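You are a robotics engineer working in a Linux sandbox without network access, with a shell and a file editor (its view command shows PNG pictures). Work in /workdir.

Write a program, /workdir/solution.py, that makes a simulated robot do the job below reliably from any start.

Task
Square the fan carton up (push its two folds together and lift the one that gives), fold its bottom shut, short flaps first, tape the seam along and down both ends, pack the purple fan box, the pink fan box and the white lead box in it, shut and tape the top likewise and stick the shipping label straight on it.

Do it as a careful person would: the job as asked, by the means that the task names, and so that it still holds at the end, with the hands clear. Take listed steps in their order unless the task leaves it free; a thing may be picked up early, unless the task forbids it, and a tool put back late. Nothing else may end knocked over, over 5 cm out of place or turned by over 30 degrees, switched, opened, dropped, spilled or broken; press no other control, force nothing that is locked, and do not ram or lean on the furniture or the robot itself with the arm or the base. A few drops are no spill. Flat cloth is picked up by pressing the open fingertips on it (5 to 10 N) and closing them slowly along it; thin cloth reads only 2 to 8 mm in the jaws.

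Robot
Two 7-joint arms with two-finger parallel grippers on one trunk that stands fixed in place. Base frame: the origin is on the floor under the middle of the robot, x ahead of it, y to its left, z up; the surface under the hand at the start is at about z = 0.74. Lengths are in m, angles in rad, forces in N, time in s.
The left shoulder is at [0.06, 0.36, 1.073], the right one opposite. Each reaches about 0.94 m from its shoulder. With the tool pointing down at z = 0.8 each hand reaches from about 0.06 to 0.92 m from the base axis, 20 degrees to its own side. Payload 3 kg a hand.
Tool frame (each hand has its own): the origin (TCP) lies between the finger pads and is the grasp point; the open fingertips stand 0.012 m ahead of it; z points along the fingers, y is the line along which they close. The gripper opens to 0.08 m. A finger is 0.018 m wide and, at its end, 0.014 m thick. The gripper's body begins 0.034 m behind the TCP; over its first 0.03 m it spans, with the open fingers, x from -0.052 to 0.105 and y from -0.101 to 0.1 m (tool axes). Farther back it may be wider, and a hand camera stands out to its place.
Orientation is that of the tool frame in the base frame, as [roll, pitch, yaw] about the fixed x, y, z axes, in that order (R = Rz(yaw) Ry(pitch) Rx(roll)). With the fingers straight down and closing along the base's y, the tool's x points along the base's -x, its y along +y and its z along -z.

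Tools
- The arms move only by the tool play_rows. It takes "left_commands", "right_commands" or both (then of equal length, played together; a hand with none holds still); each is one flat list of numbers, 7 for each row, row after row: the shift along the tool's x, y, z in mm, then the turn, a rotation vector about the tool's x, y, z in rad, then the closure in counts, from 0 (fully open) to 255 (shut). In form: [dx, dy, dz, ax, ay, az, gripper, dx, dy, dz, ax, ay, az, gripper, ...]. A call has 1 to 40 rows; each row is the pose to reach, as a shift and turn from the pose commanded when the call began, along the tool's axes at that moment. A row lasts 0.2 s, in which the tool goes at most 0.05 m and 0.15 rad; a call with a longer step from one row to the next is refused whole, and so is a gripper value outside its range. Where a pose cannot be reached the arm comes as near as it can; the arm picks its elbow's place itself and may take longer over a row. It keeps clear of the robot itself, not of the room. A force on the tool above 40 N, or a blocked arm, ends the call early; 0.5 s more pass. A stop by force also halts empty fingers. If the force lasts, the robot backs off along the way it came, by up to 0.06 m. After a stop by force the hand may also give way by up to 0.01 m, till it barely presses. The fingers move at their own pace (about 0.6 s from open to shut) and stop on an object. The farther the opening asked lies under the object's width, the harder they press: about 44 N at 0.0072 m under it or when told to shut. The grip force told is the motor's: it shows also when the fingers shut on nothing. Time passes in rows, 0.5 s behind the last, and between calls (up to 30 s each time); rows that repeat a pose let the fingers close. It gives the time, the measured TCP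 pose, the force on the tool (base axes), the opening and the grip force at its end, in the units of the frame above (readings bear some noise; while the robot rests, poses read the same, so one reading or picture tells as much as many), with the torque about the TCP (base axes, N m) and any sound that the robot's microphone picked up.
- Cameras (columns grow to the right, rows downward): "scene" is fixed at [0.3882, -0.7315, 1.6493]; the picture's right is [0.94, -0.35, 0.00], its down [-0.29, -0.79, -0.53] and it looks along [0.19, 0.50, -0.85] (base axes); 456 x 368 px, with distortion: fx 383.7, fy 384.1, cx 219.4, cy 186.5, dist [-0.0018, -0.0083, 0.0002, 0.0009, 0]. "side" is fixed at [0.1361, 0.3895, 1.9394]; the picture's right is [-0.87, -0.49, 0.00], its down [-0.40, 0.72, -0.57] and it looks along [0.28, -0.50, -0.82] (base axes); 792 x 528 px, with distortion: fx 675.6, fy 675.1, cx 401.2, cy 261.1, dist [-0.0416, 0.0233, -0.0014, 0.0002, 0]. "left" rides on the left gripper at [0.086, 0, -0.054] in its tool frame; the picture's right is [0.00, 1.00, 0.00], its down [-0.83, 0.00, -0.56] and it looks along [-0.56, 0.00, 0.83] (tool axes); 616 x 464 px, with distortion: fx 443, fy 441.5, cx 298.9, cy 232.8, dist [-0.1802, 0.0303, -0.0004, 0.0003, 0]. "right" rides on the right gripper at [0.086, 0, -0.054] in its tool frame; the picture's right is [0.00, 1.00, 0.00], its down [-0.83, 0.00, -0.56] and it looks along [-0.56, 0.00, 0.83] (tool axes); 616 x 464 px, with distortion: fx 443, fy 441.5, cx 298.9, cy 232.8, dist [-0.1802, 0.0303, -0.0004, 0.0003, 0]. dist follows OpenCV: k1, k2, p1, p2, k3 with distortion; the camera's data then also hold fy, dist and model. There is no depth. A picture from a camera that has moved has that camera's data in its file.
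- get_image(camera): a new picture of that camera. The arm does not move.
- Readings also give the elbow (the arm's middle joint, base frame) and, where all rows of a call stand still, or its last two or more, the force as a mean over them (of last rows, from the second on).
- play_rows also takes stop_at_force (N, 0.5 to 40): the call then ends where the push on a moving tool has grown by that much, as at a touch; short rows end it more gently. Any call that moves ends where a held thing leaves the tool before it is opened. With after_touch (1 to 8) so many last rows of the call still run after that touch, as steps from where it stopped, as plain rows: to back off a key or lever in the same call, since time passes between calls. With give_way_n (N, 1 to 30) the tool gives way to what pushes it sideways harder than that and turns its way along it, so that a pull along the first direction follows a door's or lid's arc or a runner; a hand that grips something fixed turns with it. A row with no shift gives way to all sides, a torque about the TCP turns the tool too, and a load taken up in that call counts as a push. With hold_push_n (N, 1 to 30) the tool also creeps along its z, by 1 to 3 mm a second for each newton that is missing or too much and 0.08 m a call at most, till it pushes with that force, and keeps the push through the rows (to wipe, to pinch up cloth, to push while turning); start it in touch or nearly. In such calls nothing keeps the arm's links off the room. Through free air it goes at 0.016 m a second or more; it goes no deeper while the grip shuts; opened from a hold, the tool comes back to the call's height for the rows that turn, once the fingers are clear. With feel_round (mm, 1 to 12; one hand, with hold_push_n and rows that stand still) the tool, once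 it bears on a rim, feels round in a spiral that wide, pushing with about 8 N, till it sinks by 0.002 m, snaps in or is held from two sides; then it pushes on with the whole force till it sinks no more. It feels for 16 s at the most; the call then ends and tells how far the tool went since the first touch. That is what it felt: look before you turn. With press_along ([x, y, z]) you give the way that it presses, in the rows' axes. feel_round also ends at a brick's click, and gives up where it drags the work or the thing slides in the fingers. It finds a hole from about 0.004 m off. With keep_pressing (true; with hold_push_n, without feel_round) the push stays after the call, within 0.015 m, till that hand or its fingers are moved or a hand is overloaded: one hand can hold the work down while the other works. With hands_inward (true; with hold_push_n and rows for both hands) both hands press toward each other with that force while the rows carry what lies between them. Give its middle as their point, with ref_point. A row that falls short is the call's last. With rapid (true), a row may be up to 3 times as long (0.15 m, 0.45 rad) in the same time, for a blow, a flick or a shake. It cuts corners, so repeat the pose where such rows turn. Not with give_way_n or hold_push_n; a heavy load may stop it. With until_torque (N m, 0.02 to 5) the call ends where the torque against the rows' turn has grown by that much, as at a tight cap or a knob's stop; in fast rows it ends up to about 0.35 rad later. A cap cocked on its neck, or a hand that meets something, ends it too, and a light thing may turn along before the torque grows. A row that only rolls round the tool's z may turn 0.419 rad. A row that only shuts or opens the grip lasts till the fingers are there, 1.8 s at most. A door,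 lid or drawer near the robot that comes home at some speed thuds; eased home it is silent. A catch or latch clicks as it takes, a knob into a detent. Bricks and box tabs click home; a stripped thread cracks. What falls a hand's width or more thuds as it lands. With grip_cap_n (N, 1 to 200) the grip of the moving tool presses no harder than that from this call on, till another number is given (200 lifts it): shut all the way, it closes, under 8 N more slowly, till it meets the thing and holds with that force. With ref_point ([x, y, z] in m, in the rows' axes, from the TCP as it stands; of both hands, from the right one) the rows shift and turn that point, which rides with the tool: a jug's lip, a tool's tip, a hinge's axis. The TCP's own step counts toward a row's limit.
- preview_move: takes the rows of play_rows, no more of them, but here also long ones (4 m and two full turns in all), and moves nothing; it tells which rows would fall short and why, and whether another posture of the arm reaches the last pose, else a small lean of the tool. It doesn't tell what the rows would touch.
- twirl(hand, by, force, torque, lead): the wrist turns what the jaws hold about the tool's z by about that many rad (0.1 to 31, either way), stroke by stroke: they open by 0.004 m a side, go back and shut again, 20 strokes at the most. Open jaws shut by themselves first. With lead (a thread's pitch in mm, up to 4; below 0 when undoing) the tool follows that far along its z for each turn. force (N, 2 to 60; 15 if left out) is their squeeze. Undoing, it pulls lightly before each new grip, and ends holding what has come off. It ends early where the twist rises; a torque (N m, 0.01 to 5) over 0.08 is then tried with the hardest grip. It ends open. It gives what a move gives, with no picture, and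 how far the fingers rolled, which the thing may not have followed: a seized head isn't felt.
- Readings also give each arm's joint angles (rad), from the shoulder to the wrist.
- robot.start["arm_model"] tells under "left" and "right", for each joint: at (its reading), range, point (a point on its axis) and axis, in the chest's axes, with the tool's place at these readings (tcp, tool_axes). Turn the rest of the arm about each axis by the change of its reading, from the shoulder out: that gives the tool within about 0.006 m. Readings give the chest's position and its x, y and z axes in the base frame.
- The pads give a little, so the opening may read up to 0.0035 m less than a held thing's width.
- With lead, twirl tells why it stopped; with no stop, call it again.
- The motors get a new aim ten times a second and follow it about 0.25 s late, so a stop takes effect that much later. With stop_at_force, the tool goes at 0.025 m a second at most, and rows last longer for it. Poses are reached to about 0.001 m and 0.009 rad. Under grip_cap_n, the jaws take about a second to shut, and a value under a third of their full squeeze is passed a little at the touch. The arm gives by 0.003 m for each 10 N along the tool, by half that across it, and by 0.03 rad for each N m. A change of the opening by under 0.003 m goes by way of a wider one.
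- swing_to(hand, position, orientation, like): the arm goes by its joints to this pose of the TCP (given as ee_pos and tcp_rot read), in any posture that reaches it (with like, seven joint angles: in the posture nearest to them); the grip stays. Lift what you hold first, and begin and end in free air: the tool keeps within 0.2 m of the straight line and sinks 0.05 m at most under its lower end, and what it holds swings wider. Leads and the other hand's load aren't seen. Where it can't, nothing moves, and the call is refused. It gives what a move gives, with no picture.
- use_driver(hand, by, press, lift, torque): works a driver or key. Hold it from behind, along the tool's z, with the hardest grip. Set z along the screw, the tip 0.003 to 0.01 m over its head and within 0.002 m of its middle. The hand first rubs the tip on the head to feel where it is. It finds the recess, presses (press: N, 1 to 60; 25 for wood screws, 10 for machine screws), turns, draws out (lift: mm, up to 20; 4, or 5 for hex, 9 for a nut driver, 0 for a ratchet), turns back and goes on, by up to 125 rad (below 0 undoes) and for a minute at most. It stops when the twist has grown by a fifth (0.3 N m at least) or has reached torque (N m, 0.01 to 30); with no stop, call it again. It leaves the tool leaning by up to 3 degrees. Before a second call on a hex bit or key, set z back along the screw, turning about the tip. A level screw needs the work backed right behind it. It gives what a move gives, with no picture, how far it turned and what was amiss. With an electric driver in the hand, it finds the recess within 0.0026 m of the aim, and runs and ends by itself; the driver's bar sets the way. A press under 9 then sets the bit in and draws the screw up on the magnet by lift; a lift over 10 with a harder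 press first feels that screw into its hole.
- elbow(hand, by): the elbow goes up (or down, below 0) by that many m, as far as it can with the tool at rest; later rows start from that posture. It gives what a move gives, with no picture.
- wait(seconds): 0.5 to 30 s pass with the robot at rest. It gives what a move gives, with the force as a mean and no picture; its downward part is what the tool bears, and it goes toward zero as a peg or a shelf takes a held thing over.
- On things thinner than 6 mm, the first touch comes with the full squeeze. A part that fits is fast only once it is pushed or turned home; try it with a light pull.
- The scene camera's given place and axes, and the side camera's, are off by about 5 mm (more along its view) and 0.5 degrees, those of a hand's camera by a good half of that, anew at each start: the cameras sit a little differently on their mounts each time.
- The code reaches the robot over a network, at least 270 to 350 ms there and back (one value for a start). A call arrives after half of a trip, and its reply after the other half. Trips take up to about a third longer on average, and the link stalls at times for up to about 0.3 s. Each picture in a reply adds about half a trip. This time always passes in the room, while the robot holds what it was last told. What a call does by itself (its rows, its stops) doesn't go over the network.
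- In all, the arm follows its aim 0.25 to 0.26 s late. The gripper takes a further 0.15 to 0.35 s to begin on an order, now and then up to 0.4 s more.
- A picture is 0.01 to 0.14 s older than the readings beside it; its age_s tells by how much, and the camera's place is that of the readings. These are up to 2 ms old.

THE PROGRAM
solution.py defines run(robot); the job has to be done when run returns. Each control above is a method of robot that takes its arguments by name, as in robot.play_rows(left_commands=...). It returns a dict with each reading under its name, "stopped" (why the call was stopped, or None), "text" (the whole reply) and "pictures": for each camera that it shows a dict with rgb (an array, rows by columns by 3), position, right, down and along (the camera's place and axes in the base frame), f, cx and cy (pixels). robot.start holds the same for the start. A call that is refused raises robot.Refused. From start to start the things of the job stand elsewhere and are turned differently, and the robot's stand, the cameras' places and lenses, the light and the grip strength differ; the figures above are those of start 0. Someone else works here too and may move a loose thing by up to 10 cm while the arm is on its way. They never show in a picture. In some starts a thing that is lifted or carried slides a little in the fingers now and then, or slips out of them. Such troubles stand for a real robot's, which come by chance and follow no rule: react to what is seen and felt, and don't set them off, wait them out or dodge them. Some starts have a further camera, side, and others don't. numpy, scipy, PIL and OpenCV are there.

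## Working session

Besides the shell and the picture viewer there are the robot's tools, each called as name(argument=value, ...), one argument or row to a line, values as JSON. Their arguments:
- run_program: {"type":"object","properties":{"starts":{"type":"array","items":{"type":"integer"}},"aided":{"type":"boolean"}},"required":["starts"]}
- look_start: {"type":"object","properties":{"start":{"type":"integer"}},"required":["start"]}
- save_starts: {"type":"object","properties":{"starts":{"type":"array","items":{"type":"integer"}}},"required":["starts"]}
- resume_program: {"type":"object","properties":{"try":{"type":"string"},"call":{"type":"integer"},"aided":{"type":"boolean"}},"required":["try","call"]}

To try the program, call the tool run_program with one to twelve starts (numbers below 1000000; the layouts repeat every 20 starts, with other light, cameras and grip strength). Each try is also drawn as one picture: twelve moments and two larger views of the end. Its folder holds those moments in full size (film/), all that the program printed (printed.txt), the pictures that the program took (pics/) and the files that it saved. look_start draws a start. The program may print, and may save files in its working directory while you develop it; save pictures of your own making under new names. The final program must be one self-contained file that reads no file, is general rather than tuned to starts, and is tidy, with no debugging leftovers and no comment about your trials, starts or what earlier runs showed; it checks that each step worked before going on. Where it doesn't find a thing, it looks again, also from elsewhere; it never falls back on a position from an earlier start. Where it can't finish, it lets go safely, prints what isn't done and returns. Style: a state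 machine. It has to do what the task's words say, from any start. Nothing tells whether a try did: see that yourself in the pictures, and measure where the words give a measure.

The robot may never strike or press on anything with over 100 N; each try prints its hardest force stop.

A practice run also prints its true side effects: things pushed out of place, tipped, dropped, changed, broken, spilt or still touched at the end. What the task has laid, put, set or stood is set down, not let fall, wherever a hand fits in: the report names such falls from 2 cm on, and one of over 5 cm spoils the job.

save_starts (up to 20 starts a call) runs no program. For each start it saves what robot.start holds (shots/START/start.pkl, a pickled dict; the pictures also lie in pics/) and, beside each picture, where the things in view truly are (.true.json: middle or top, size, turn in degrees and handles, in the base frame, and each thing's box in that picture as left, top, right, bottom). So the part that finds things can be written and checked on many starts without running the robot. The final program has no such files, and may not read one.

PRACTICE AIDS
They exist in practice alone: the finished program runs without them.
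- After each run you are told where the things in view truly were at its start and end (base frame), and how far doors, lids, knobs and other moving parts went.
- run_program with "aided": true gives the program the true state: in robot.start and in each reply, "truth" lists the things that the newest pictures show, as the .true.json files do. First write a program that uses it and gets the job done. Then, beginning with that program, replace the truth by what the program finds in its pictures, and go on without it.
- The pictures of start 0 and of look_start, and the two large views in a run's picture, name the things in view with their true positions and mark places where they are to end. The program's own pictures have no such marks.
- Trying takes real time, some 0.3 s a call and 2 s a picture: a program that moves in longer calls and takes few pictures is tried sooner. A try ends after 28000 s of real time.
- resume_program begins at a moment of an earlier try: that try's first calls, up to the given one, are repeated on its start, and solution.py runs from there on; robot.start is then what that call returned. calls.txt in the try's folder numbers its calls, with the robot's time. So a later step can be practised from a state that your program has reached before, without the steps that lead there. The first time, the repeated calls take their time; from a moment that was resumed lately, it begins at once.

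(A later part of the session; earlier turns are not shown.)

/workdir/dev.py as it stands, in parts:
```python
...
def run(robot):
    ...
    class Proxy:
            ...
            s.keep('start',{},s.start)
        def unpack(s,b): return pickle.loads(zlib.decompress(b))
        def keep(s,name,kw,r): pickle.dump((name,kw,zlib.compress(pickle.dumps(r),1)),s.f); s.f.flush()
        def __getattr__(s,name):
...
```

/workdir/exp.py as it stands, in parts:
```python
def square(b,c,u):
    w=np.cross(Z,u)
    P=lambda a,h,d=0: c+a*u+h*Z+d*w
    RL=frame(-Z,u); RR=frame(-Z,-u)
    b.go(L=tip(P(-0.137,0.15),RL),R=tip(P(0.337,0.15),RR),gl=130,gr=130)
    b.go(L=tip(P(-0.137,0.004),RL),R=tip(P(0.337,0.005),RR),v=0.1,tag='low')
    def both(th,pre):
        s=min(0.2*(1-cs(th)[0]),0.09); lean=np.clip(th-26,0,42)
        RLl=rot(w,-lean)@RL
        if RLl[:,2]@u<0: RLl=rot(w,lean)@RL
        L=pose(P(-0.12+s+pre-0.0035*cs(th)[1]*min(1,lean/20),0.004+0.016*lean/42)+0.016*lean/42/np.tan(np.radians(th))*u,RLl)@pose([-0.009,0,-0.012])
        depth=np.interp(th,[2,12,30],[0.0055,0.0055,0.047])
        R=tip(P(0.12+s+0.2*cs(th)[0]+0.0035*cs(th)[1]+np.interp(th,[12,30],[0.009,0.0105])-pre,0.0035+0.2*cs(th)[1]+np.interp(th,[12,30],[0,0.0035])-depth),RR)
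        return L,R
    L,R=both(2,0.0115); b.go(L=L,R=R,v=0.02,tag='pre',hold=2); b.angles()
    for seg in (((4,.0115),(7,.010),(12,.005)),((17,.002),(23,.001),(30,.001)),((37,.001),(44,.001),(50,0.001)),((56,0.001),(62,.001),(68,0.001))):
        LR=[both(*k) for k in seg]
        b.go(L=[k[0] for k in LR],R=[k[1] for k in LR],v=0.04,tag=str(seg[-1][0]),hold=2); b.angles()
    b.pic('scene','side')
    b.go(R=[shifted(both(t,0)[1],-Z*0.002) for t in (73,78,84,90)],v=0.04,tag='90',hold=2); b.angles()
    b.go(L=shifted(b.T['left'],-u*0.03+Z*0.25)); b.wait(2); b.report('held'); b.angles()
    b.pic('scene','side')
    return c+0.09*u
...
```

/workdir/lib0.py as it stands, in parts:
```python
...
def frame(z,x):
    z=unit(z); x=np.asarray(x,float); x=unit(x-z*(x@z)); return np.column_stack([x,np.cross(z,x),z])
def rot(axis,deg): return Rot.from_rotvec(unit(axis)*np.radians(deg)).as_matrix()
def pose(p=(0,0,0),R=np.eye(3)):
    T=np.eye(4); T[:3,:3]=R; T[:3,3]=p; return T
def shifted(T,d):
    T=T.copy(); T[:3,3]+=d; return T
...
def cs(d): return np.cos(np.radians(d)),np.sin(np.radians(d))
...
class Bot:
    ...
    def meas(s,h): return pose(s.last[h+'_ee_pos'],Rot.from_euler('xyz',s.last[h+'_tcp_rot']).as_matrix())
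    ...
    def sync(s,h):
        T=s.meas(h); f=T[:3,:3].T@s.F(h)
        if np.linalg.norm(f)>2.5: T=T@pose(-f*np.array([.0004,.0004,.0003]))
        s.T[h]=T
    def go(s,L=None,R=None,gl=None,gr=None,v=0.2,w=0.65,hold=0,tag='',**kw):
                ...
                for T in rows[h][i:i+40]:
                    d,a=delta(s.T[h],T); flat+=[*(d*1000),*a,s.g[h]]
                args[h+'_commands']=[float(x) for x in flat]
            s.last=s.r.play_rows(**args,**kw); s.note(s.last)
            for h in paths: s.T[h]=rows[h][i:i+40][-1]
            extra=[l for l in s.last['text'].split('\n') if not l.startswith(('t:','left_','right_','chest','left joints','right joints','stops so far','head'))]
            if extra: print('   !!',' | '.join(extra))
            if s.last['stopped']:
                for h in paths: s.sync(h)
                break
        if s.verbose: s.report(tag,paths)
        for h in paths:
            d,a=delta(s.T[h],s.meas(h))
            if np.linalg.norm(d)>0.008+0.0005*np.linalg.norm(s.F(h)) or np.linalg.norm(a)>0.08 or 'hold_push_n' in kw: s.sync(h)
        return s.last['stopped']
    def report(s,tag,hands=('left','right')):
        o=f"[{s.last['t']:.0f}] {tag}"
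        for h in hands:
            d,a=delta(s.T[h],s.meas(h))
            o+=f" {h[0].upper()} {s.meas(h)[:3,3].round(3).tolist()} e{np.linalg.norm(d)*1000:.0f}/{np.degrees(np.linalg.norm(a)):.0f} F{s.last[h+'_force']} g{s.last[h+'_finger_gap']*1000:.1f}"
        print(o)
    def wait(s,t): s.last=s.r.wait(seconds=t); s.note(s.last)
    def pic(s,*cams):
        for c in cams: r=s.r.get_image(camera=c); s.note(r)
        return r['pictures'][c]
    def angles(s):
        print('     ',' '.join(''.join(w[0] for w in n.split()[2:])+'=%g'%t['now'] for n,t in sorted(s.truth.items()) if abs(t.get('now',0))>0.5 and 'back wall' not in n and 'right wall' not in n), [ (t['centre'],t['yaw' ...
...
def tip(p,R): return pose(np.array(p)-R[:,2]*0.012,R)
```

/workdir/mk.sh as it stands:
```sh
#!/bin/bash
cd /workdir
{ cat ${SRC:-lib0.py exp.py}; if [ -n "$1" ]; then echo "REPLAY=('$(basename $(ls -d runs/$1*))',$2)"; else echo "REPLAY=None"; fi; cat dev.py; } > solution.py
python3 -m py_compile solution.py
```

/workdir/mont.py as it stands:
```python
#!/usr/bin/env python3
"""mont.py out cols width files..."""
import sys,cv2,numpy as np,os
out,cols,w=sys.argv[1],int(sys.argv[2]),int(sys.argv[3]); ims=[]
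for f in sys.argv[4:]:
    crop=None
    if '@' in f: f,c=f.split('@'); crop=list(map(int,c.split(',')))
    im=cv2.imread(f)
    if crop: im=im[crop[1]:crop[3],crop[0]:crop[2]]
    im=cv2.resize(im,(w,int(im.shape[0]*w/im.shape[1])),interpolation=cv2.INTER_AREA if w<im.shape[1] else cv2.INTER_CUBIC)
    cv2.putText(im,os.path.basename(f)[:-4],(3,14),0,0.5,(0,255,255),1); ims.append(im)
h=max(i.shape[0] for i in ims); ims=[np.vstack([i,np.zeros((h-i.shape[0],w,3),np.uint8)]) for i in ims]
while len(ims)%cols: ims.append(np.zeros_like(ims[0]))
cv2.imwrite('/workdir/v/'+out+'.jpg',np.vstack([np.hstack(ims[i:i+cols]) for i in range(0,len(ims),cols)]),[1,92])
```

run_program(
  starts=[6],
  aided=true,
)

```text
start 6: the program ran to its end; ended at 29 s after 14 calls; force stops 3, the hardest at 43 N; side effects: none; picture: runs/009_start6/film.png
truly, at the start (base frame, m): fan carton middle [0.466, -0.114, 0.742], turned -80.0 degrees; purple fan box middle [0.504, 0.168, 0.778], turned -97.0 degrees; fan carton inside top [0.422, -0.122, 0.843], turned -80.0 degrees; pink fan box middle [0.569, 0.271, 0.778], turned 77.0 degrees; white lead box middle [0.448, 0.082, 0.76], turned -79.0 degrees; shipping label middle [0.679, 0.138, 0.815], turned -103.0 degrees; fan carton back top flap middle [0.601, -0.292, 0.753], turned to 0.0 degrees (shut 90.0, open 0.0); label feeder middle [0.704, 0.132, 0.777], turned -103.0 degrees; leaflet middle [0.853, -0.303, 0.873], turned -93.0 degrees; fan carton back wall middle [0.502, -0.31, 0.753], turned to 178.0 degrees (shut 90.0, open 0.0); fan carton front top flap middle [0.566, -0.096, 0.742], turned to 0.0 degrees (shut 90.0, open 0.0); fan carton left top flap middle [0.558, -0.077, 0.749], turned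 to 0.0 degrees (shut 90.0, open 0.0); new impeller middle [0.523, 0.465, 0.752], turned -90.0 degrees; fan carton left wall middle [0.462, -0.094, 0.749], turned to 2.0 degrees (shut 90.0, open 0.0); red scrap tray middle [0.648, 0.425, 0.755], turned -90.0 degrees; fan carton back bottom flap middle [0.402, -0.328, 0.753], turned to 0.0 degrees (shut 90.0, open 0.0)
truly, at the end (base frame, m): fan carton middle [0.471, -0.115, 0.742], turned -80.0 degrees; purple fan box middle [0.504, 0.168, 0.778], turned -97.0 degrees; fan carton inside top [0.427, -0.123, 0.843], turned -80.0 degrees; pink fan box middle [0.569, 0.271, 0.778], turned 77.0 degrees; white lead box middle [0.448, 0.082, 0.76], turned -79.0 degrees; shipping label middle [0.679, 0.138, 0.815], turned -103.0 degrees; fan carton back wall middle [0.506, -0.312, 0.753], turned to 177.9 degrees (shut 90.0, open 0.0); fan carton back bottom flap middle [0.406, -0.33, 0.753], turned to 0.1 degrees (shut 90.0, open 0.0); red tape gun middle [0.556, -0.524, 0.769], turned -5.0 degrees; fan carton back top flap middle [0.606, -0.295, 0.753], turned to 0.1 degrees (shut 90.0, open 0.0); fan carton left wall middle [0.468, -0.096, 0.749], turned to 2.1 degrees (shut 90.0, open 0.0); fan carton left top flap middle [0.564, -0.079, 0.749], turned to 0.1 degrees (shut 90.0, open 0.0); fan carton left bottom flap middle [0.372, -0.112, 0.749], turned to 0.1 degrees (shut 90.0, open 0.0); fan carton front top flap middle [0.571, -0.098, 0.742], turned to 0.0 degrees (shut 90.0, open 0.0); fan carton front bottom flap middle [0.372, -0.133, 0.742], turned to 0.0 degrees (shut 90.0, open 0.0); leaflet middle [0.853, -0.303, 0.873], turned -93.0 degrees
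truly, parts that move: fan carton back top flap turns from 90 (shut) to 0 (open) degrees: 0 at the start, 0 to 0.1 on the way, 0.1 at the end; fan carton back wall turns from 90 (shut) to 0 (open) degrees: 178 at the start, 117.2 to 178 on the way, 177.9 at the end; fan carton front top flap turns from 90 (shut) to 0 (open) degrees: 0 at the start, 0 to 0.1 on the way, 0 at the end; fan carton left top flap turns from 90 (shut) to 0 (open) degrees: 0 at the start, 0 to 0.1 on the way, 0.1 at the end; fan carton left wall turns from 90 (shut) to 0 (open) degrees: 2 at the start, 2 to 62.8 on the way, 2.1 at the end; fan carton back bottom flap turns from 90 (shut) to 0 (open) degrees: 0 at the start, 0 to 0.1 on the way, 0.1 at the end; fan carton left bottom flap turns from 90 (shut) to 0 (open) degrees: 0 at the start, 0 to 0.1 on the way, 0.1 at the end; fan carton front bottom flap turns from 90 (shut) to 0 (open) degrees: 0 at the start, 0 to 0.1 on the way, 0 at the end
#1 [5]  L [0.442, 0.021, 0.902] e1/0 F[-1.0, -0.1, -0.4] g39.7 R [0.525, -0.447, 0.902] e1/0 F[0.1, 0.5, 0.3] g39.1
#2 [8] low L [0.442, 0.021, 0.755] e1/0 F[0.0, -0.3, 0.4] g39.7 R [0.523, -0.446, 0.757] e1/0 F[0.2, -0.3, 0.7] g39.1
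#3 [10] pre L [0.446, 0.013, 0.756] e12/1 F[-5.4, 25.0, 1.5] g39.7 R [0.522, -0.437, 0.759] e11/1 F[3.9, -26.7, 0.1] g39.3
#3       lw=2.3 [([0.467, -0.113, 0.742], -80.0, 0)]
#4 [12] 12 L [0.446, 0.009, 0.756] e5/1 F[-2.2, 12.9, 1.6] g39.7 R [0.523, -0.438, 0.792] e4/0 F[2.0, -10.4, 1.1] g39.0
#4       lw=11.9 [([0.468, -0.118, 0.742], -80.0, 0)]
#5 [14] 30 L [0.449, -0.006, 0.755] e10/1 F[-3.6, 20.1, -1.5] g39.7 R [0.525, -0.448, 0.815] e8/1 F[2.0, -19.6, 4.0] g39.0
#5       lw=18.8 [([0.471, -0.134, 0.742], -80.0, 0)]
#6    !! stopped in row 8 (left hand): the force on the tool passed its limit at 43 N (the readings are from after the stop); the commanded pose is now the measured one
#6 [17] 50 L [0.456, -0.027, 0.757] e2/0 F[-1.0, 3.8, -0.5] g39.7 R [0.527, -0.453, 0.857] e1/0 F[0.1, -3.2, 0.1] g39.0
#6       lw=33.1 [([0.478, -0.157, 0.744], -80.0, 1)]
#7    !! stopped in row 6 (right hand): the force on the tool passed its limit at 40 N (the readings are from after the stop); the commanded pose is now the measured one
#7 [19] 68 L [0.459, -0.047, 0.76] e1/0 F[-0.7, 2.3, -2.0] g39.7 R [0.529, -0.453, 0.881] e1/0 F[-0.2, -2.7, -0.2] g39.0
#7       lw=43.4 [([0.482, -0.178, 0.75], -80.0, 1)]
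#10    !! stopped in row 12 (right hand): the force on the tool passed its limit at 41 N (the readings are from after the stop); the commanded pose is now the measured one
#10 [23] 90 R [0.517, -0.392, 0.916] e1/0 F[0.7, -2.9, 0.7] g39.0
#10       lw=62.8 [([0.481, -0.173, 0.742], -80.0, 0)]
#11 [25]  L [0.453, -0.008, 1.014] e11/1 F[0.4, -0.1, -0.2] g39.8
#12 [28] held L [0.453, -0.007, 1.013] e0/0 F[0.1, -0.4, -0.8] g39.8 R [0.517, -0.391, 0.917] e1/0 F[0.5, -0.4, -0.1] g39.0
#12       lw=2.1 [([0.471, -0.115, 0.742], -80.0, 0)]
```

```bash
cd /workdir; python3 - <<'E'
s=open('lib0.py').read()
s=s.replace("""                for h in paths: s.sync(h)
                break""","""                if 'is now the measured one' in s.last['text']:
                    for h in s.T: s.T[h]=s.meas(h)
                else:
                    for h in paths: s.sync(h)
                break""")
open('lib0.py','w').write(s)
s=open('exp.py').read()
s=s.replace("np.interp(th,[2,12,30],[0.0055,0.0055,0.047])","np.interp(th,[50,78],[0.0055,0.0435])").replace("np.interp(th,[12,30],[0.009,0.0105])","np.interp(th,[50,78],[0.009,0.0105])").replace("+np.interp(th,[12,30],[0,0.0035])-depth","-depth")
s=s.replace("np.clip(th-26,0,42)","np.clip(th-30,0,40)").replace("0.016*lean/42","0.012*lean/40").replace("(62,.001),(68,0.001))","(62,.001),(68,0.001),(72,0.001))").replace("(73,78,84,90)","(78,84,90)")
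s=s.replace("(17,.002),(23,.001),(30,.001)","(17,.003),(23,.002),(30,.002)")
open('exp.py','w').write(s)
E
./mk.sh
```

```text
(no output)
```

run_program(
  starts=[6],
  aided=true,
)

```text
start 6: the program ran to its end; ended at 32 s after 14 calls; force stops 0; side effects: pk carton right is still touched; picture: runs/010_start6/film.png
truly, at the start (base frame, m): fan carton middle [0.466, -0.114, 0.742], turned -80.0 degrees; purple fan box middle [0.504, 0.168, 0.778], turned -97.0 degrees; fan carton inside top [0.422, -0.122, 0.843], turned -80.0 degrees; pink fan box middle [0.569, 0.271, 0.778], turned 77.0 degrees; white lead box middle [0.448, 0.082, 0.76], turned -79.0 degrees; shipping label middle [0.679, 0.138, 0.815], turned -103.0 degrees; fan carton back top flap middle [0.601, -0.292, 0.753], turned to 0.0 degrees (shut 90.0, open 0.0); label feeder middle [0.704, 0.132, 0.777], turned -103.0 degrees; leaflet middle [0.853, -0.303, 0.873], turned -93.0 degrees; fan carton back wall middle [0.502, -0.31, 0.753], turned to 178.0 degrees (shut 90.0, open 0.0); fan carton front top flap middle [0.566, -0.096, 0.742], turned to 0.0 degrees (shut 90.0, open 0.0); fan carton left top flap middle [0.558, -0.077, 0.749], turned to 0.0 degrees (shut 90.0, open 0.0); new impeller middle [0.523, 0.465, 0.752], turned -90.0 degrees; fan carton left wall middle [0.462, -0.094, 0.749], turned to 2.0 degrees (shut 90.0, open 0.0); red scrap tray middle [0.648, 0.425, 0.755], turned -90.0 degrees; fan carton back bottom flap middle [0.402, -0.328, 0.753], turned to 0.0 degrees (shut 90.0, open 0.0)
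truly, at the end (base frame, m): fan carton middle [0.495, -0.259, 0.742], turned -79.0 degrees; purple fan box middle [0.504, 0.168, 0.778], turned -97.0 degrees; pink fan box middle [0.569, 0.271, 0.778], turned 77.0 degrees; white lead box middle [0.448, 0.082, 0.76], turned -79.0 degrees; shipping label middle [0.679, 0.138, 0.815], turned -103.0 degrees; fan carton right bottom flap middle [0.416, -0.363, 0.838], turned to -0.0 degrees (shut 90.0, open 0.0); fan carton right top flap middle [0.607, -0.326, 0.838], turned to -0.0 degrees (shut 90.0, open 0.0); fan carton back wall middle [0.482, -0.191, 0.933], turned to 70.0 degrees (shut 90.0, open 0.0); fan carton back bottom flap middle [0.383, -0.21, 0.933], turned to 0.3 degrees (shut 90.0, open 0.0); fan carton back top flap middle [0.582, -0.172, 0.933], turned to 0.3 degrees (shut 90.0, open 0.0); fan carton left wall middle [0.466, -0.105, 0.837], turned to 110.0 degrees (shut 90.0, open 0.0); fan carton front bottom flap middle [0.396, -0.278, 0.742], turned to 0.3 degrees (shut 90.0, open 0.0); fan carton left bottom flap middle [0.37, -0.123, 0.837], turned to -0.2 degrees (shut 90.0, open 0.0); fan carton left top flap middle [0.561, -0.087, 0.837], turned to -0.2 degrees (shut 90.0, open 0.0); fan carton front top flap middle [0.595, -0.239, 0.742], turned to 0.1 degrees (shut 90.0, open 0.0); red tape gun middle [0.556, -0.524, 0.769], turned -5.0 degrees
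truly, parts that move: fan carton back top flap turns from 90 (shut) to 0 (open) degrees: 0 at the start, 0 to 0.3 on the way, 0.3 at the end; fan carton back wall turns from 90 (shut) to 0 (open) degrees: 178 at the start, 53.2 to 178 on the way, 70 at the end; fan carton front top flap turns from 90 (shut) to 0 (open) degrees: 0 at the start, 0 to 0.1 on the way, 0.1 at the end; fan carton left top flap turns from 90 (shut) to 0 (open) degrees: 0 at the start, -0.2 to 0 on the way, -0.2 at the end; fan carton left wall turns from 90 (shut) to 0 (open) degrees: 2 at the start, 2 to 126.8 on the way, 110 at the end; fan carton back bottom flap turns from 90 (shut) to 0 (open) degrees: 0 at the start, 0 to 0.3 on the way, 0.3 at the end; fan carton left bottom flap turns from 90 (shut) to 0 (open) degrees: 0 at the start, -0.2 to 0 on the way, -0.2 at the end; fan carton front bottom flap turns from 90 (shut) to 0 (open) degrees: 0 at the start, 0 to 0.5 on the way, 0.3 at the end
#1 [5]  L [0.441, 0.021, 0.902] e1/0 F[-1.1, -0.1, -0.4] g39.7 R [0.526, -0.447, 0.902] e2/0 F[0.1, 0.5, 0.5] g39.1
#2 [8] low L [0.442, 0.021, 0.756] e1/0 F[0.7, 0.4, -0.4] g39.7 R [0.523, -0.447, 0.757] e2/0 F[0.7, 0.5, -0.2] g39.1
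#3 [10] pre L [0.446, 0.012, 0.756] e11/1 F[-7.1, 25.7, 4.4] g39.2 R [0.522, -0.438, 0.759] e11/1 F[4.1, -27.3, -0.7] g39.4
#3       lw=2.2 [([0.467, -0.114, 0.742], -80.0, 0)]
#4 [12] 12 L [0.446, 0.009, 0.756] e5/1 F[-2.5, 12.4, 1.2] g39.2 R [0.524, -0.438, 0.792] e4/0 F[2.2, -10.5, 0.3] g39.4
#4       lw=11.9 [([0.468, -0.118, 0.742], -80.0, 0)]
#5 [16] 30 L [0.448, -0.012, 0.756] e3/0 F[-1.7, 5.2, 0.1] g39.6 R [0.523, -0.44, 0.85] e2/0 F[0.6, -4.6, 1.9] g39.2
#5       lw=29.7 [([0.471, -0.14, 0.742], -80.0, 0)]
#6 [18] 50 L [0.457, -0.055, 0.759] e2/1 F[-1.4, 6.9, -1.0] g39.6 R [0.524, -0.441, 0.904] e2/0 F[0.9, -5.2, 2.6] g39.2
#6       lw=52 [([0.48, -0.186, 0.745], -80.0, 2)]
#7 [21] 72 L [0.458, -0.071, 0.759] e0/0 F[-0.3, 0.6, -1.0] g39.6 R [0.515, -0.395, 0.911] e1/0 F[0.2, -2.9, 3.8] g38.7
#7       lw=75.8 [([0.482, -0.205, 0.748], -80.0, 3)]
#10 [26] 90 R [0.506, -0.336, 0.91] e2/1 F[2.5, -6.9, 0.9] g39.4
#10       lw=126.8 [([0.511, -0.291, 0.764], -79.0, 7)]
#11 [28]  L [0.453, -0.042, 1.011] e2/0 F[0.0, 0.1, 0.5] g39.6
#12 [31] held L [0.453, -0.041, 1.011] e2/0 F[0.1, -0.2, -0.4] g39.6 R [0.505, -0.335, 0.91] e0/0 F[0.3, -0.1, -0.7] g39.0
#12       lw=110 [([0.495, -0.259, 0.742], -79.0, 0)]
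```

```bash
cd /workdir; cat >> exp.py <<'E'
    for i in range(8):
        b.go(R=shifted(b.T['right'],u*0.015),v=0.02,hold=8); b.angles()
E
./mk.sh 010 14
```

```text
(no output)
```

resume_program(
  try="010_start6",
  call=14,
  aided=true,
)

```text
start 6: the program ran to its end; ended at 56 s after 8 calls; force stops 1, the hardest at 43 N; side effects: none; picture: runs/011_start6/film.png
truly, at the start (base frame, m): fan carton middle [0.466, -0.114, 0.742], turned -80.0 degrees; purple fan box middle [0.504, 0.168, 0.778], turned -97.0 degrees; fan carton inside top [0.422, -0.122, 0.843], turned -80.0 degrees; pink fan box middle [0.569, 0.271, 0.778], turned 77.0 degrees; white lead box middle [0.448, 0.082, 0.76], turned -79.0 degrees; shipping label middle [0.679, 0.138, 0.815], turned -103.0 degrees; fan carton back top flap middle [0.601, -0.292, 0.753], turned to 0.0 degrees (shut 90.0, open 0.0); label feeder middle [0.704, 0.132, 0.777], turned -103.0 degrees; leaflet middle [0.853, -0.303, 0.873], turned -93.0 degrees; fan carton back wall middle [0.502, -0.31, 0.753], turned to 178.0 degrees (shut 90.0, open 0.0); fan carton front top flap middle [0.566, -0.096, 0.742], turned to 0.0 degrees (shut 90.0, open 0.0); fan carton left top flap middle [0.558, -0.077, 0.749], turned to 0.0 degrees (shut 90.0, open 0.0); new impeller middle [0.523, 0.465, 0.752], turned -90.0 degrees; fan carton left wall middle [0.462, -0.094, 0.749], turned to 2.0 degrees (shut 90.0, open 0.0); red scrap tray middle [0.648, 0.425, 0.755], turned -90.0 degrees; fan carton back bottom flap middle [0.402, -0.328, 0.753], turned to 0.0 degrees (shut 90.0, open 0.0)
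truly, at the end (base frame, m): fan carton middle [0.471, -0.144, 0.742], turned -80.0 degrees; purple fan box middle [0.504, 0.168, 0.778], turned -97.0 degrees; fan carton inside top [0.427, -0.152, 0.844], turned -80.0 degrees; pink fan box middle [0.569, 0.271, 0.778], turned 77.0 degrees; white lead box middle [0.448, 0.082, 0.76], turned -79.0 degrees; shipping label middle [0.679, 0.138, 0.815], turned -103.0 degrees; red tape gun middle [0.556, -0.524, 0.769], turned -5.0 degrees; fan carton back wall middle [0.506, -0.341, 0.753], turned to 178.0 degrees (shut 90.0, open 0.0); fan carton back top flap middle [0.606, -0.323, 0.753], turned to 0.1 degrees (shut 90.0, open 0.0); fan carton back bottom flap middle [0.406, -0.359, 0.753], turned to 0.1 degrees (shut 90.0, open 0.0); fan carton left wall middle [0.467, -0.125, 0.749], turned to 2.0 degrees (shut 90.0, open 0.0); fan carton left top flap middle [0.563, -0.107, 0.749], turned to 0.0 degrees (shut 90.0, open 0.0); fan carton left bottom flap middle [0.371, -0.142, 0.749], turned to 0.0 degrees (shut 90.0, open 0.0); fan carton front top flap middle [0.57, -0.126, 0.742], turned to 0.0 degrees (shut 90.0, open 0.0); fan carton front bottom flap middle [0.371, -0.163, 0.742], turned to -0.0 degrees (shut 90.0, open 0.0); leaflet middle [0.853, -0.303, 0.873], turned -93.0 degrees
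truly, parts that move: fan carton back top flap turns from 90 (shut) to 0 (open) degrees: 0 at the start, 0 to 0.1 on the way, 0.1 at the end; fan carton back wall turns from 90 (shut) to 0 (open) degrees: 178 at the start, 106 to 178 on the way, 178 at the end; fan carton front top flap turns from 90 (shut) to 0 (open) degrees: 0 at the start, 0 to 0.1 on the way, 0 at the end; fan carton left top flap turns from 90 (shut) to 0 (open) degrees: 0 at the start, 0 to 0 on the way, 0 at the end; fan carton left wall turns from 90 (shut) to 0 (open) degrees: 2 at the start, 2 to 74 on the way, 2 at the end; fan carton back bottom flap turns from 90 (shut) to 0 (open) degrees: 0 at the start, 0 to 0.1 on the way, 0.1 at the end; fan carton left bottom flap turns from 90 (shut) to 0 (open) degrees: 0 at the start, 0 to 0 on the way, 0 at the end; fan carton front bottom flap turns from 90 (shut) to 0 (open) degrees: 0 at the start, 0 to 0 on the way, -0 at the end
#15 [33]  R [0.52, -0.41, 0.925] e63/1 F[-0.7, 0.2, 0.6] g39.1
#15       lw=2 [([0.471, -0.144, 0.742], -80.0, 0)]
#16 [36]  R [0.523, -0.426, 0.925] e1/0 F[-0.3, -0.4, -0.3] g39.1
#16       lw=2 [([0.471, -0.144, 0.742], -80.0, 0)]
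#17 [39]  R [0.526, -0.439, 0.925] e1/0 F[0.3, 0.4, 0.5] g39.1
#17       lw=2 [([0.471, -0.144, 0.742], -80.0, 0)]
#18 [42]  R [0.529, -0.454, 0.925] e1/0 F[0.2, 0.6, -0.7] g39.1
#18       lw=2 [([0.471, -0.144, 0.742], -80.0, 0)]
#19 [46]  R [0.531, -0.47, 0.925] e2/0 F[0.7, 0.0, -0.4] g39.1
#19       lw=2 [([0.471, -0.144, 0.742], -80.0, 0)]
#20 [49]  R [0.534, -0.485, 0.925] e2/0 F[-0.1, 0.0, 0.5] g39.1
#20       lw=2 [([0.471, -0.144, 0.742], -80.0, 0)]
#21 [52]  R [0.537, -0.5, 0.924] e3/0 F[0.6, -0.1, -0.8] g39.1
#21       lw=2 [([0.471, -0.144, 0.742], -80.0, 0)]
#22 [55]  R [0.54, -0.515, 0.924] e2/0 F[0.2, -0.4, 0.3] g39.1
#22       lw=2 [([0.471, -0.144, 0.742], -80.0, 0)]
```

```bash
cd /workdir/runs; paste 010_start6/calls.txt 011_start6/calls.txt | head -16; ls 011_start6 011_start6/film; cd 010_start6/pics; ../../../mont.py a 2 640 $(ls *.png | tail -4)
```

```text
1 5.3 s play_rows	1 5.3 s play_rows
2 7.8 s play_rows	2 7.6 s play_rows
3 10.0 s play_rows	3 9.9 s play_rows
4 12.5 s play_rows	4 12.3 s play_rows
5 15.5 s play_rows	5 15.2 s play_rows
6 18.4 s play_rows	6 18.0 s play_rows
7 21.4 s play_rows	7 20.9 s play_rows
8 21.8 s get_image	8 21.2 s get_image
9 22.3 s get_image	9 21.8 s get_image
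10 25.5 s play_rows	10 23.2 s play_rows
11 27.8 s play_rows	11 25.4 s play_rows
12 30.6 s wait	12 28.1 s wait
13 31.0 s get_image	13 28.4 s get_image
14 31.5 s get_image	14 29.0 s get_image
	15 32.6 s play_rows
	16 35.9 s play_rows
011_start6:
calls.txt
film
film.png
log.pkl
pics
printed.txt
solution.py

011_start6/film:
00_0s.png
01_5s.png
02_12s.png
03_18s.png
04_23s.png
05_28s.png
06_28s.png
07_36s.png
08_43s.png
09_49s.png
10_56s.png
11_56s.png
```

View /workdir/v/a.jpg

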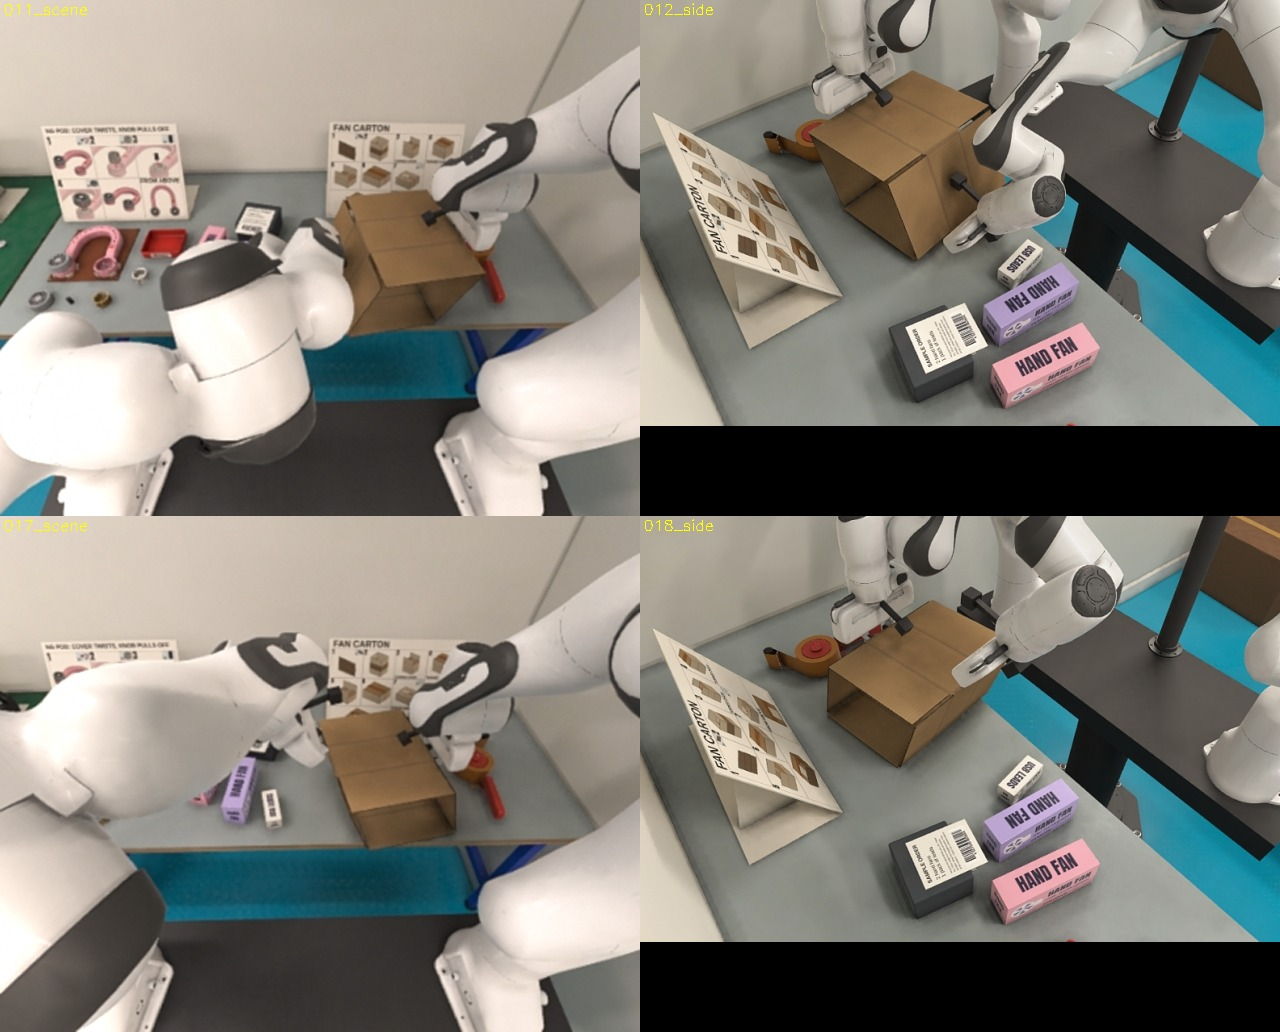

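```bash
cd /workdir
sed -i 's/zlib.compress(pickle.dumps(r),1)/pickle.dumps(r)/; s/pickle.loads(zlib.decompress(b))/pickle.loads(b)/' dev.py
cat > exp.py <<'E'
def square(b,c,u):
    w=np.cross(Z,u)
    P=lambda a,h,d=0: c+a*u+h*Z+d*w
    RL=frame(-Z,u); RR=frame(-Z,-u)
    b.verbose=False
    b.go(L=tip(P(-0.137,0.15),RL),R=tip(P(0.337,0.15),RR),gl=130,gr=130)
    b.go(L=tip(P(-0.137,0.004),RL),R=tip(P(0.337,0.005),RR),v=0.1,tag='low')
    def both(th,pre):
        s=min(0.2*(1-cs(th)[0]),0.12); lean=np.clip(th-28,0,40)
        RLl=rot(w,lean)@RL
        if RLl[:,2]@u<0: RLl=rot(w,-lean)@RL
        up=max(0,0.018*cs(lean)[1]-0.002)
        L=pose(P(-0.12+s+pre-0.0035*cs(th)[1]*min(1,lean/20),0.004+up)+up/np.tan(np.radians(th))*u,RLl)@pose([-0.009,0,-0.012])
        depth=np.interp(th,[52,66],[0.0055,0.040])
        R=tip(P(0.12+s+0.2*cs(th)[0]+0.0035*cs(th)[1]+np.interp(th,[52,66],[0.009,0.0105])-pre,0.0035+0.2*cs(th)[1]-depth),RR)
        return L,R
    L,R=both(2,0.0115); b.go(L=L,R=R,v=0.02,tag='pre',hold=2)
    b.verbose=True
    for seg in (((4,.0115),(7,.010),(12,.005),(17,.003),(23,.002),(30,.0015),(37,.001),(44,.001),(52,0.0005)),((56,0.0005),(61,.0005),(66,0.0005))):
        LR=[both(*k) for k in seg]
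        b.go(L=[k[0] for k in LR],R=[k[1] for k in LR],v=0.04,tag=str(seg[-1][0]),hold=2); b.angles()
    b.pic('side')
    b.go(R=b.T['right'],hold=6,hold_push_n=4,tag='seat'); b.angles()
    b.go(L=[shifted(b.T['left'],-u*0.03+Z*0.02)],v=0.03,tag='leave'); b.angles()
    b.go(L=[shifted(b.T['left'],-u*0.1+Z*0.2)]); b.angles()
    b.go(R=[both(t,0)[1] for t in (72,78,84,90)],v=0.04,tag='90',hold=2,hold_push_n=4); b.angles()
    b.pic('side'); b.angles()
    return c+0.12*u
def run(robot):
    b=Bot(robot)
    u=np.array([*cs(-80),0]); c=np.array([0.466,-0.114,0.74])
    c=square(b,c,u)
    P=lambda a,h,d=0: c+a*u+h*Z
    RR=frame(-Z,-u)
    def on(th,r=0.16): return tip(P(0.12+r*cs(th)[0]+0.0035+0.009,r*cs(th)[1]+0.003),RR)
    b.verbose=False
    for top in (120,135,150):
        b.go(R=[on(t) for t in range(95,top+1,5)],v=0.04,hold=10); b.angles()
        for t in range(top-10,84,-10): b.go(R=on(t),v=0.04,hold=3); print(t,end=''); b.angles()
E
./mk.sh
```

```text
(no output)
```

run_program(
  starts=[6],
  aided=true,
)

```text
start 6: the program ran to its end; ended at 81 s after 28 calls; force stops 0; side effects: none; picture: runs/012_start6/film.png
truly, at the start (base frame, m): fan carton middle [0.466, -0.114, 0.742], turned -80.0 degrees; purple fan box middle [0.504, 0.168, 0.778], turned -97.0 degrees; fan carton inside top [0.422, -0.122, 0.843], turned -80.0 degrees; pink fan box middle [0.569, 0.271, 0.778], turned 77.0 degrees; white lead box middle [0.448, 0.082, 0.76], turned -79.0 degrees; shipping label middle [0.679, 0.138, 0.815], turned -103.0 degrees; fan carton back top flap middle [0.601, -0.292, 0.753], turned to 0.0 degrees (shut 90.0, open 0.0); label feeder middle [0.704, 0.132, 0.777], turned -103.0 degrees; leaflet middle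 [0.853, -0.303, 0.873], turned -93.0 degrees; fan carton back wall middle [0.502, -0.31, 0.753], turned to 178.0 degrees (shut 90.0, open 0.0); fan carton front top flap middle [0.566, -0.096, 0.742], turned to 0.0 degrees (shut 90.0, open 0.0); fan carton left top flap middle [0.558, -0.077, 0.749], turned to 0.0 degrees (shut 90.0, open 0.0); new impeller middle [0.523, 0.465, 0.752], turned -90.0 degrees; fan carton left wall middle [0.462, -0.094, 0.749], turned to 2.0 degrees (shut 90.0, open 0.0); red scrap tray middle [0.648, 0.425, 0.755], turned -90.0 degrees; fan carton back bottom flap middle [0.402, -0.328, 0.753], turned to 0.0 degrees (shut 90.0, open 0.0)
truly, at the end (base frame, m): fan carton middle [0.468, -0.146, 0.742], turned -79.0 degrees; purple fan box middle [0.504, 0.168, 0.778], turned -97.0 degrees; fan carton inside top [0.424, -0.154, 0.844], turned -79.0 degrees; pink fan box middle [0.569, 0.271, 0.778], turned 77.0 degrees; white lead box middle [0.448, 0.082, 0.76], turned -79.0 degrees; shipping label middle [0.679, 0.138, 0.815], turned -103.0 degrees; fan carton back wall middle [0.505, -0.342, 0.755], turned to 177.4 degrees (shut 90.0, open 0.0); fan carton back top flap middle [0.604, -0.323, 0.755], turned to 0.1 degrees (shut 90.0, open 0.0); fan carton back bottom flap middle [0.405, -0.361, 0.755], turned to 0.1 degrees (shut 90.0, open 0.0); red tape gun middle [0.556, -0.524, 0.769], turned -5.0 degrees; fan carton left wall middle [0.464, -0.126, 0.75], turned to 2.6 degrees (shut 90.0, open 0.0); fan carton left top flap middle [0.56, -0.108, 0.75], turned to -0.0 degrees (shut 90.0, open 0.0); fan carton left bottom flap middle [0.368, -0.144, 0.75], turned to 0.3 degrees (shut 90.0, open 0.0); fan carton front top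 flap middle [0.568, -0.127, 0.742], turned to 0.3 degrees (shut 90.0, open 0.0); fan carton front bottom flap middle [0.368, -0.164, 0.742], turned to 0.0 degrees (shut 90.0, open 0.0); label feeder middle [0.704, 0.132, 0.777], turned -103.0 degrees
truly, parts that move: fan carton back top flap turns from 90 (shut) to 0 (open) degrees: 0 at the start, 0 to 0.1 on the way, 0.1 at the end; fan carton back wall turns from 90 (shut) to 0 (open) degrees: 178 at the start, 111.4 to 178 on the way, 177.4 at the end; fan carton front top flap turns from 90 (shut) to 0 (open) degrees: 0 at the start, 0 to 0.3 on the way, 0.3 at the end; fan carton left top flap turns from 90 (shut) to 0 (open) degrees: 0 at the start, 0 to 0 on the way, -0 at the end; fan carton left wall turns from 90 (shut) to 0 (open) degrees: 2 at the start, 2 to 68.6 on the way, 2.6 at the end; fan carton back bottom flap turns from 90 (shut) to 0 (open) degrees: 0 at the start, 0 to 0.1 on the way, 0.1 at the end; fan carton left bottom flap turns from 90 (shut) to 0 (open) degrees: 0 at the start, 0 to 0.3 on the way, 0.3 at the end; fan carton front bottom flap turns from 90 (shut) to 0 (open) degrees: 0 at the start, 0 to 0.1 on the way, 0 at the end
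#4 [16] 52 L [0.457, -0.059, 0.756] e1/0 F[-1.1, 3.6, -1.8] g39.4 R [0.524, -0.442, 0.908] e2/0 F[1.1, -3.3, 1.4] g39.1
#4       lw=53.2 [([0.48, -0.191, 0.745], -80.0, 1)]
#5 [18] 66 L [0.465, -0.086, 0.757] e14/1 F[-6.0, 26.5, -1.0] g39.4 R [0.526, -0.447, 0.909] e12/0 F[1.3, -14.7, 21.2] g39.3
#5       lw=62.3 [([0.487, -0.218, 0.747], -80.0, 2)]
#7 [21] seat R [0.524, -0.443, 0.896] e3/0 F[-1.0, -3.1, 3.3] g39.1
#7       lw=68.6 [([0.487, -0.231, 0.747], -80.0, 3)]
#8 [24] leave L [0.459, -0.071, 0.777] e1/0 F[0.7, 1.0, -1.7] g39.4
#8       lw=60.4 [([0.482, -0.203, 0.764], -80.0, 4)]
#9 [26]  L [0.441, 0.028, 0.972] e5/0 F[0.8, 0.4, -0.6] g39.4
#9       lw=2.6 [([0.468, -0.146, 0.742], -79.0, 0)]
#10 [29] 90 R [0.51, -0.365, 0.893] e23/0 F[-0.4, 0.7, -0.1] g39.1
#10       lw=2.6 [([0.468, -0.146, 0.742], -79.0, 0)]
#11       lw=2.6 [([0.468, -0.146, 0.742], -79.0, 0)]
#12       lw=2.6 [([0.468, -0.146, 0.742], -79.0, 0)]
#13 110#13       lw=2.6 [([0.468, -0.146, 0.742], -79.0, 0)]
#14 100#14       lw=2.6 [([0.468, -0.146, 0.742], -79.0, 0)]
#15 90#15       lw=2.6 [([0.468, -0.146, 0.742], -79.0, 0)]
#16       lw=2.6 [([0.468, -0.146, 0.742], -79.0, 0)]
#17 125#17       lw=2.6 [([0.468, -0.146, 0.742], -79.0, 0)]
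#18 115#18       lw=2.6 [([0.468, -0.146, 0.742], -79.0, 0)]
#19 105#19       lw=2.6 [([0.468, -0.146, 0.742], -79.0, 0)]
#20 95#20       lw=2.6 [([0.468, -0.146, 0.742], -79.0, 0)]
#21 85#21       lw=2.6 [([0.468, -0.146, 0.742], -79.0, 0)]
#22       lw=2.6 [([0.468, -0.146, 0.742], -79.0, 0)]
#23 140#23       lw=2.6 [([0.468, -0.146, 0.742], -79.0, 0)]
#24 130#24       lw=2.6 [([0.468, -0.146, 0.742], -79.0, 0)]
#25 120#25       lw=2.6 [([0.468, -0.146, 0.742], -79.0, 0)]
#26 110#26       lw=2.6 [([0.468, -0.146, 0.742], -79.0, 0)]
#27 100#27       lw=2.6 [([0.468, -0.146, 0.742], -79.0, 0)]
#28 90#28       lw=2.6 [([0.468, -0.146, 0.742], -79.0, 0)]
```

```bash
cd /workdir; cp exp.py exp_sq.py
cat > exp.py <<'E'
def run(robot):
    b=Bot(robot); b.verbose=False
    u=np.array([*cs(-80),0]); c=np.array([0.466,-0.114,0.74]); w=np.cross(Z,u)
    P=lambda a,h,d=0: c+a*u+h*Z+d*w
    RL=frame(-Z,-u); RR=frame(-Z,-w)
    b.go(L=tip(P(-0.09,0.1),RL),R=tip(P(0.2,0.1,-0.17),RR),gl=0,gr=255)
    b.go(L=tip(P(-0.09,0.009),RL),R=tip(P(0.2,0.008,-0.17),RR),v=0.1)
    b.go(L=b.T['left'],hold=8,hold_push_n=15,keep_pressing=True); b.report('hold')
    def on(th,r,lean):
        R=rot(u,-lean)@RR
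        if R[:,2]@w<0: R=rot(u,lean)@RR
        return pose(P(0.2,0.0125+r*cs(th)[1],-0.0505-r*cs(th)[0]),R)@pose([0.009,0,-0.008])
    b.go(R=on(0,0.0985,0),v=0.02); b.report('edge')
    b.go(R=[on(t,0.099,0) for t in (5,10,15,20,25)],v=0.04); b.angles()
    b.pic('side'); b.angles()
    b.go(R=[on(t,0.098,t-25) for t in (35,45,55,65)],v=0.04); b.angles()
    b.go(R=[on(t,0.09,45) for t in (75,90)],v=0.04); b.angles()
    b.wait(3); b.report('90'); b.angles()
    for t in (75,60,45,30,20): b.go(R=on(t,0.09,45),v=0.06,hold=3); print(t,end=''); b.angles()
    b.go(R=[on(t,0.09,45) for t in (45,60,75,90)],v=0.1)
    b.wait(20); b.report('90'); b.angles()
    for t in (75,60,45,30,20): b.go(R=on(t,0.09,45),v=0.06,hold=3); print(t,end=''); b.angles()
    b.go(R=[on(t,0.09,45) for t in (45,60,75,90,105,120,135)],v=0.1)
    b.wait(2); b.report('135'); b.angles()
    for t in (120,105,90,75,60,45,30): b.go(R=on(t,0.09,45),v=0.06,hold=3); print(t,end=''); b.angles()
E
./mk.sh
```

```text
(no output)
```

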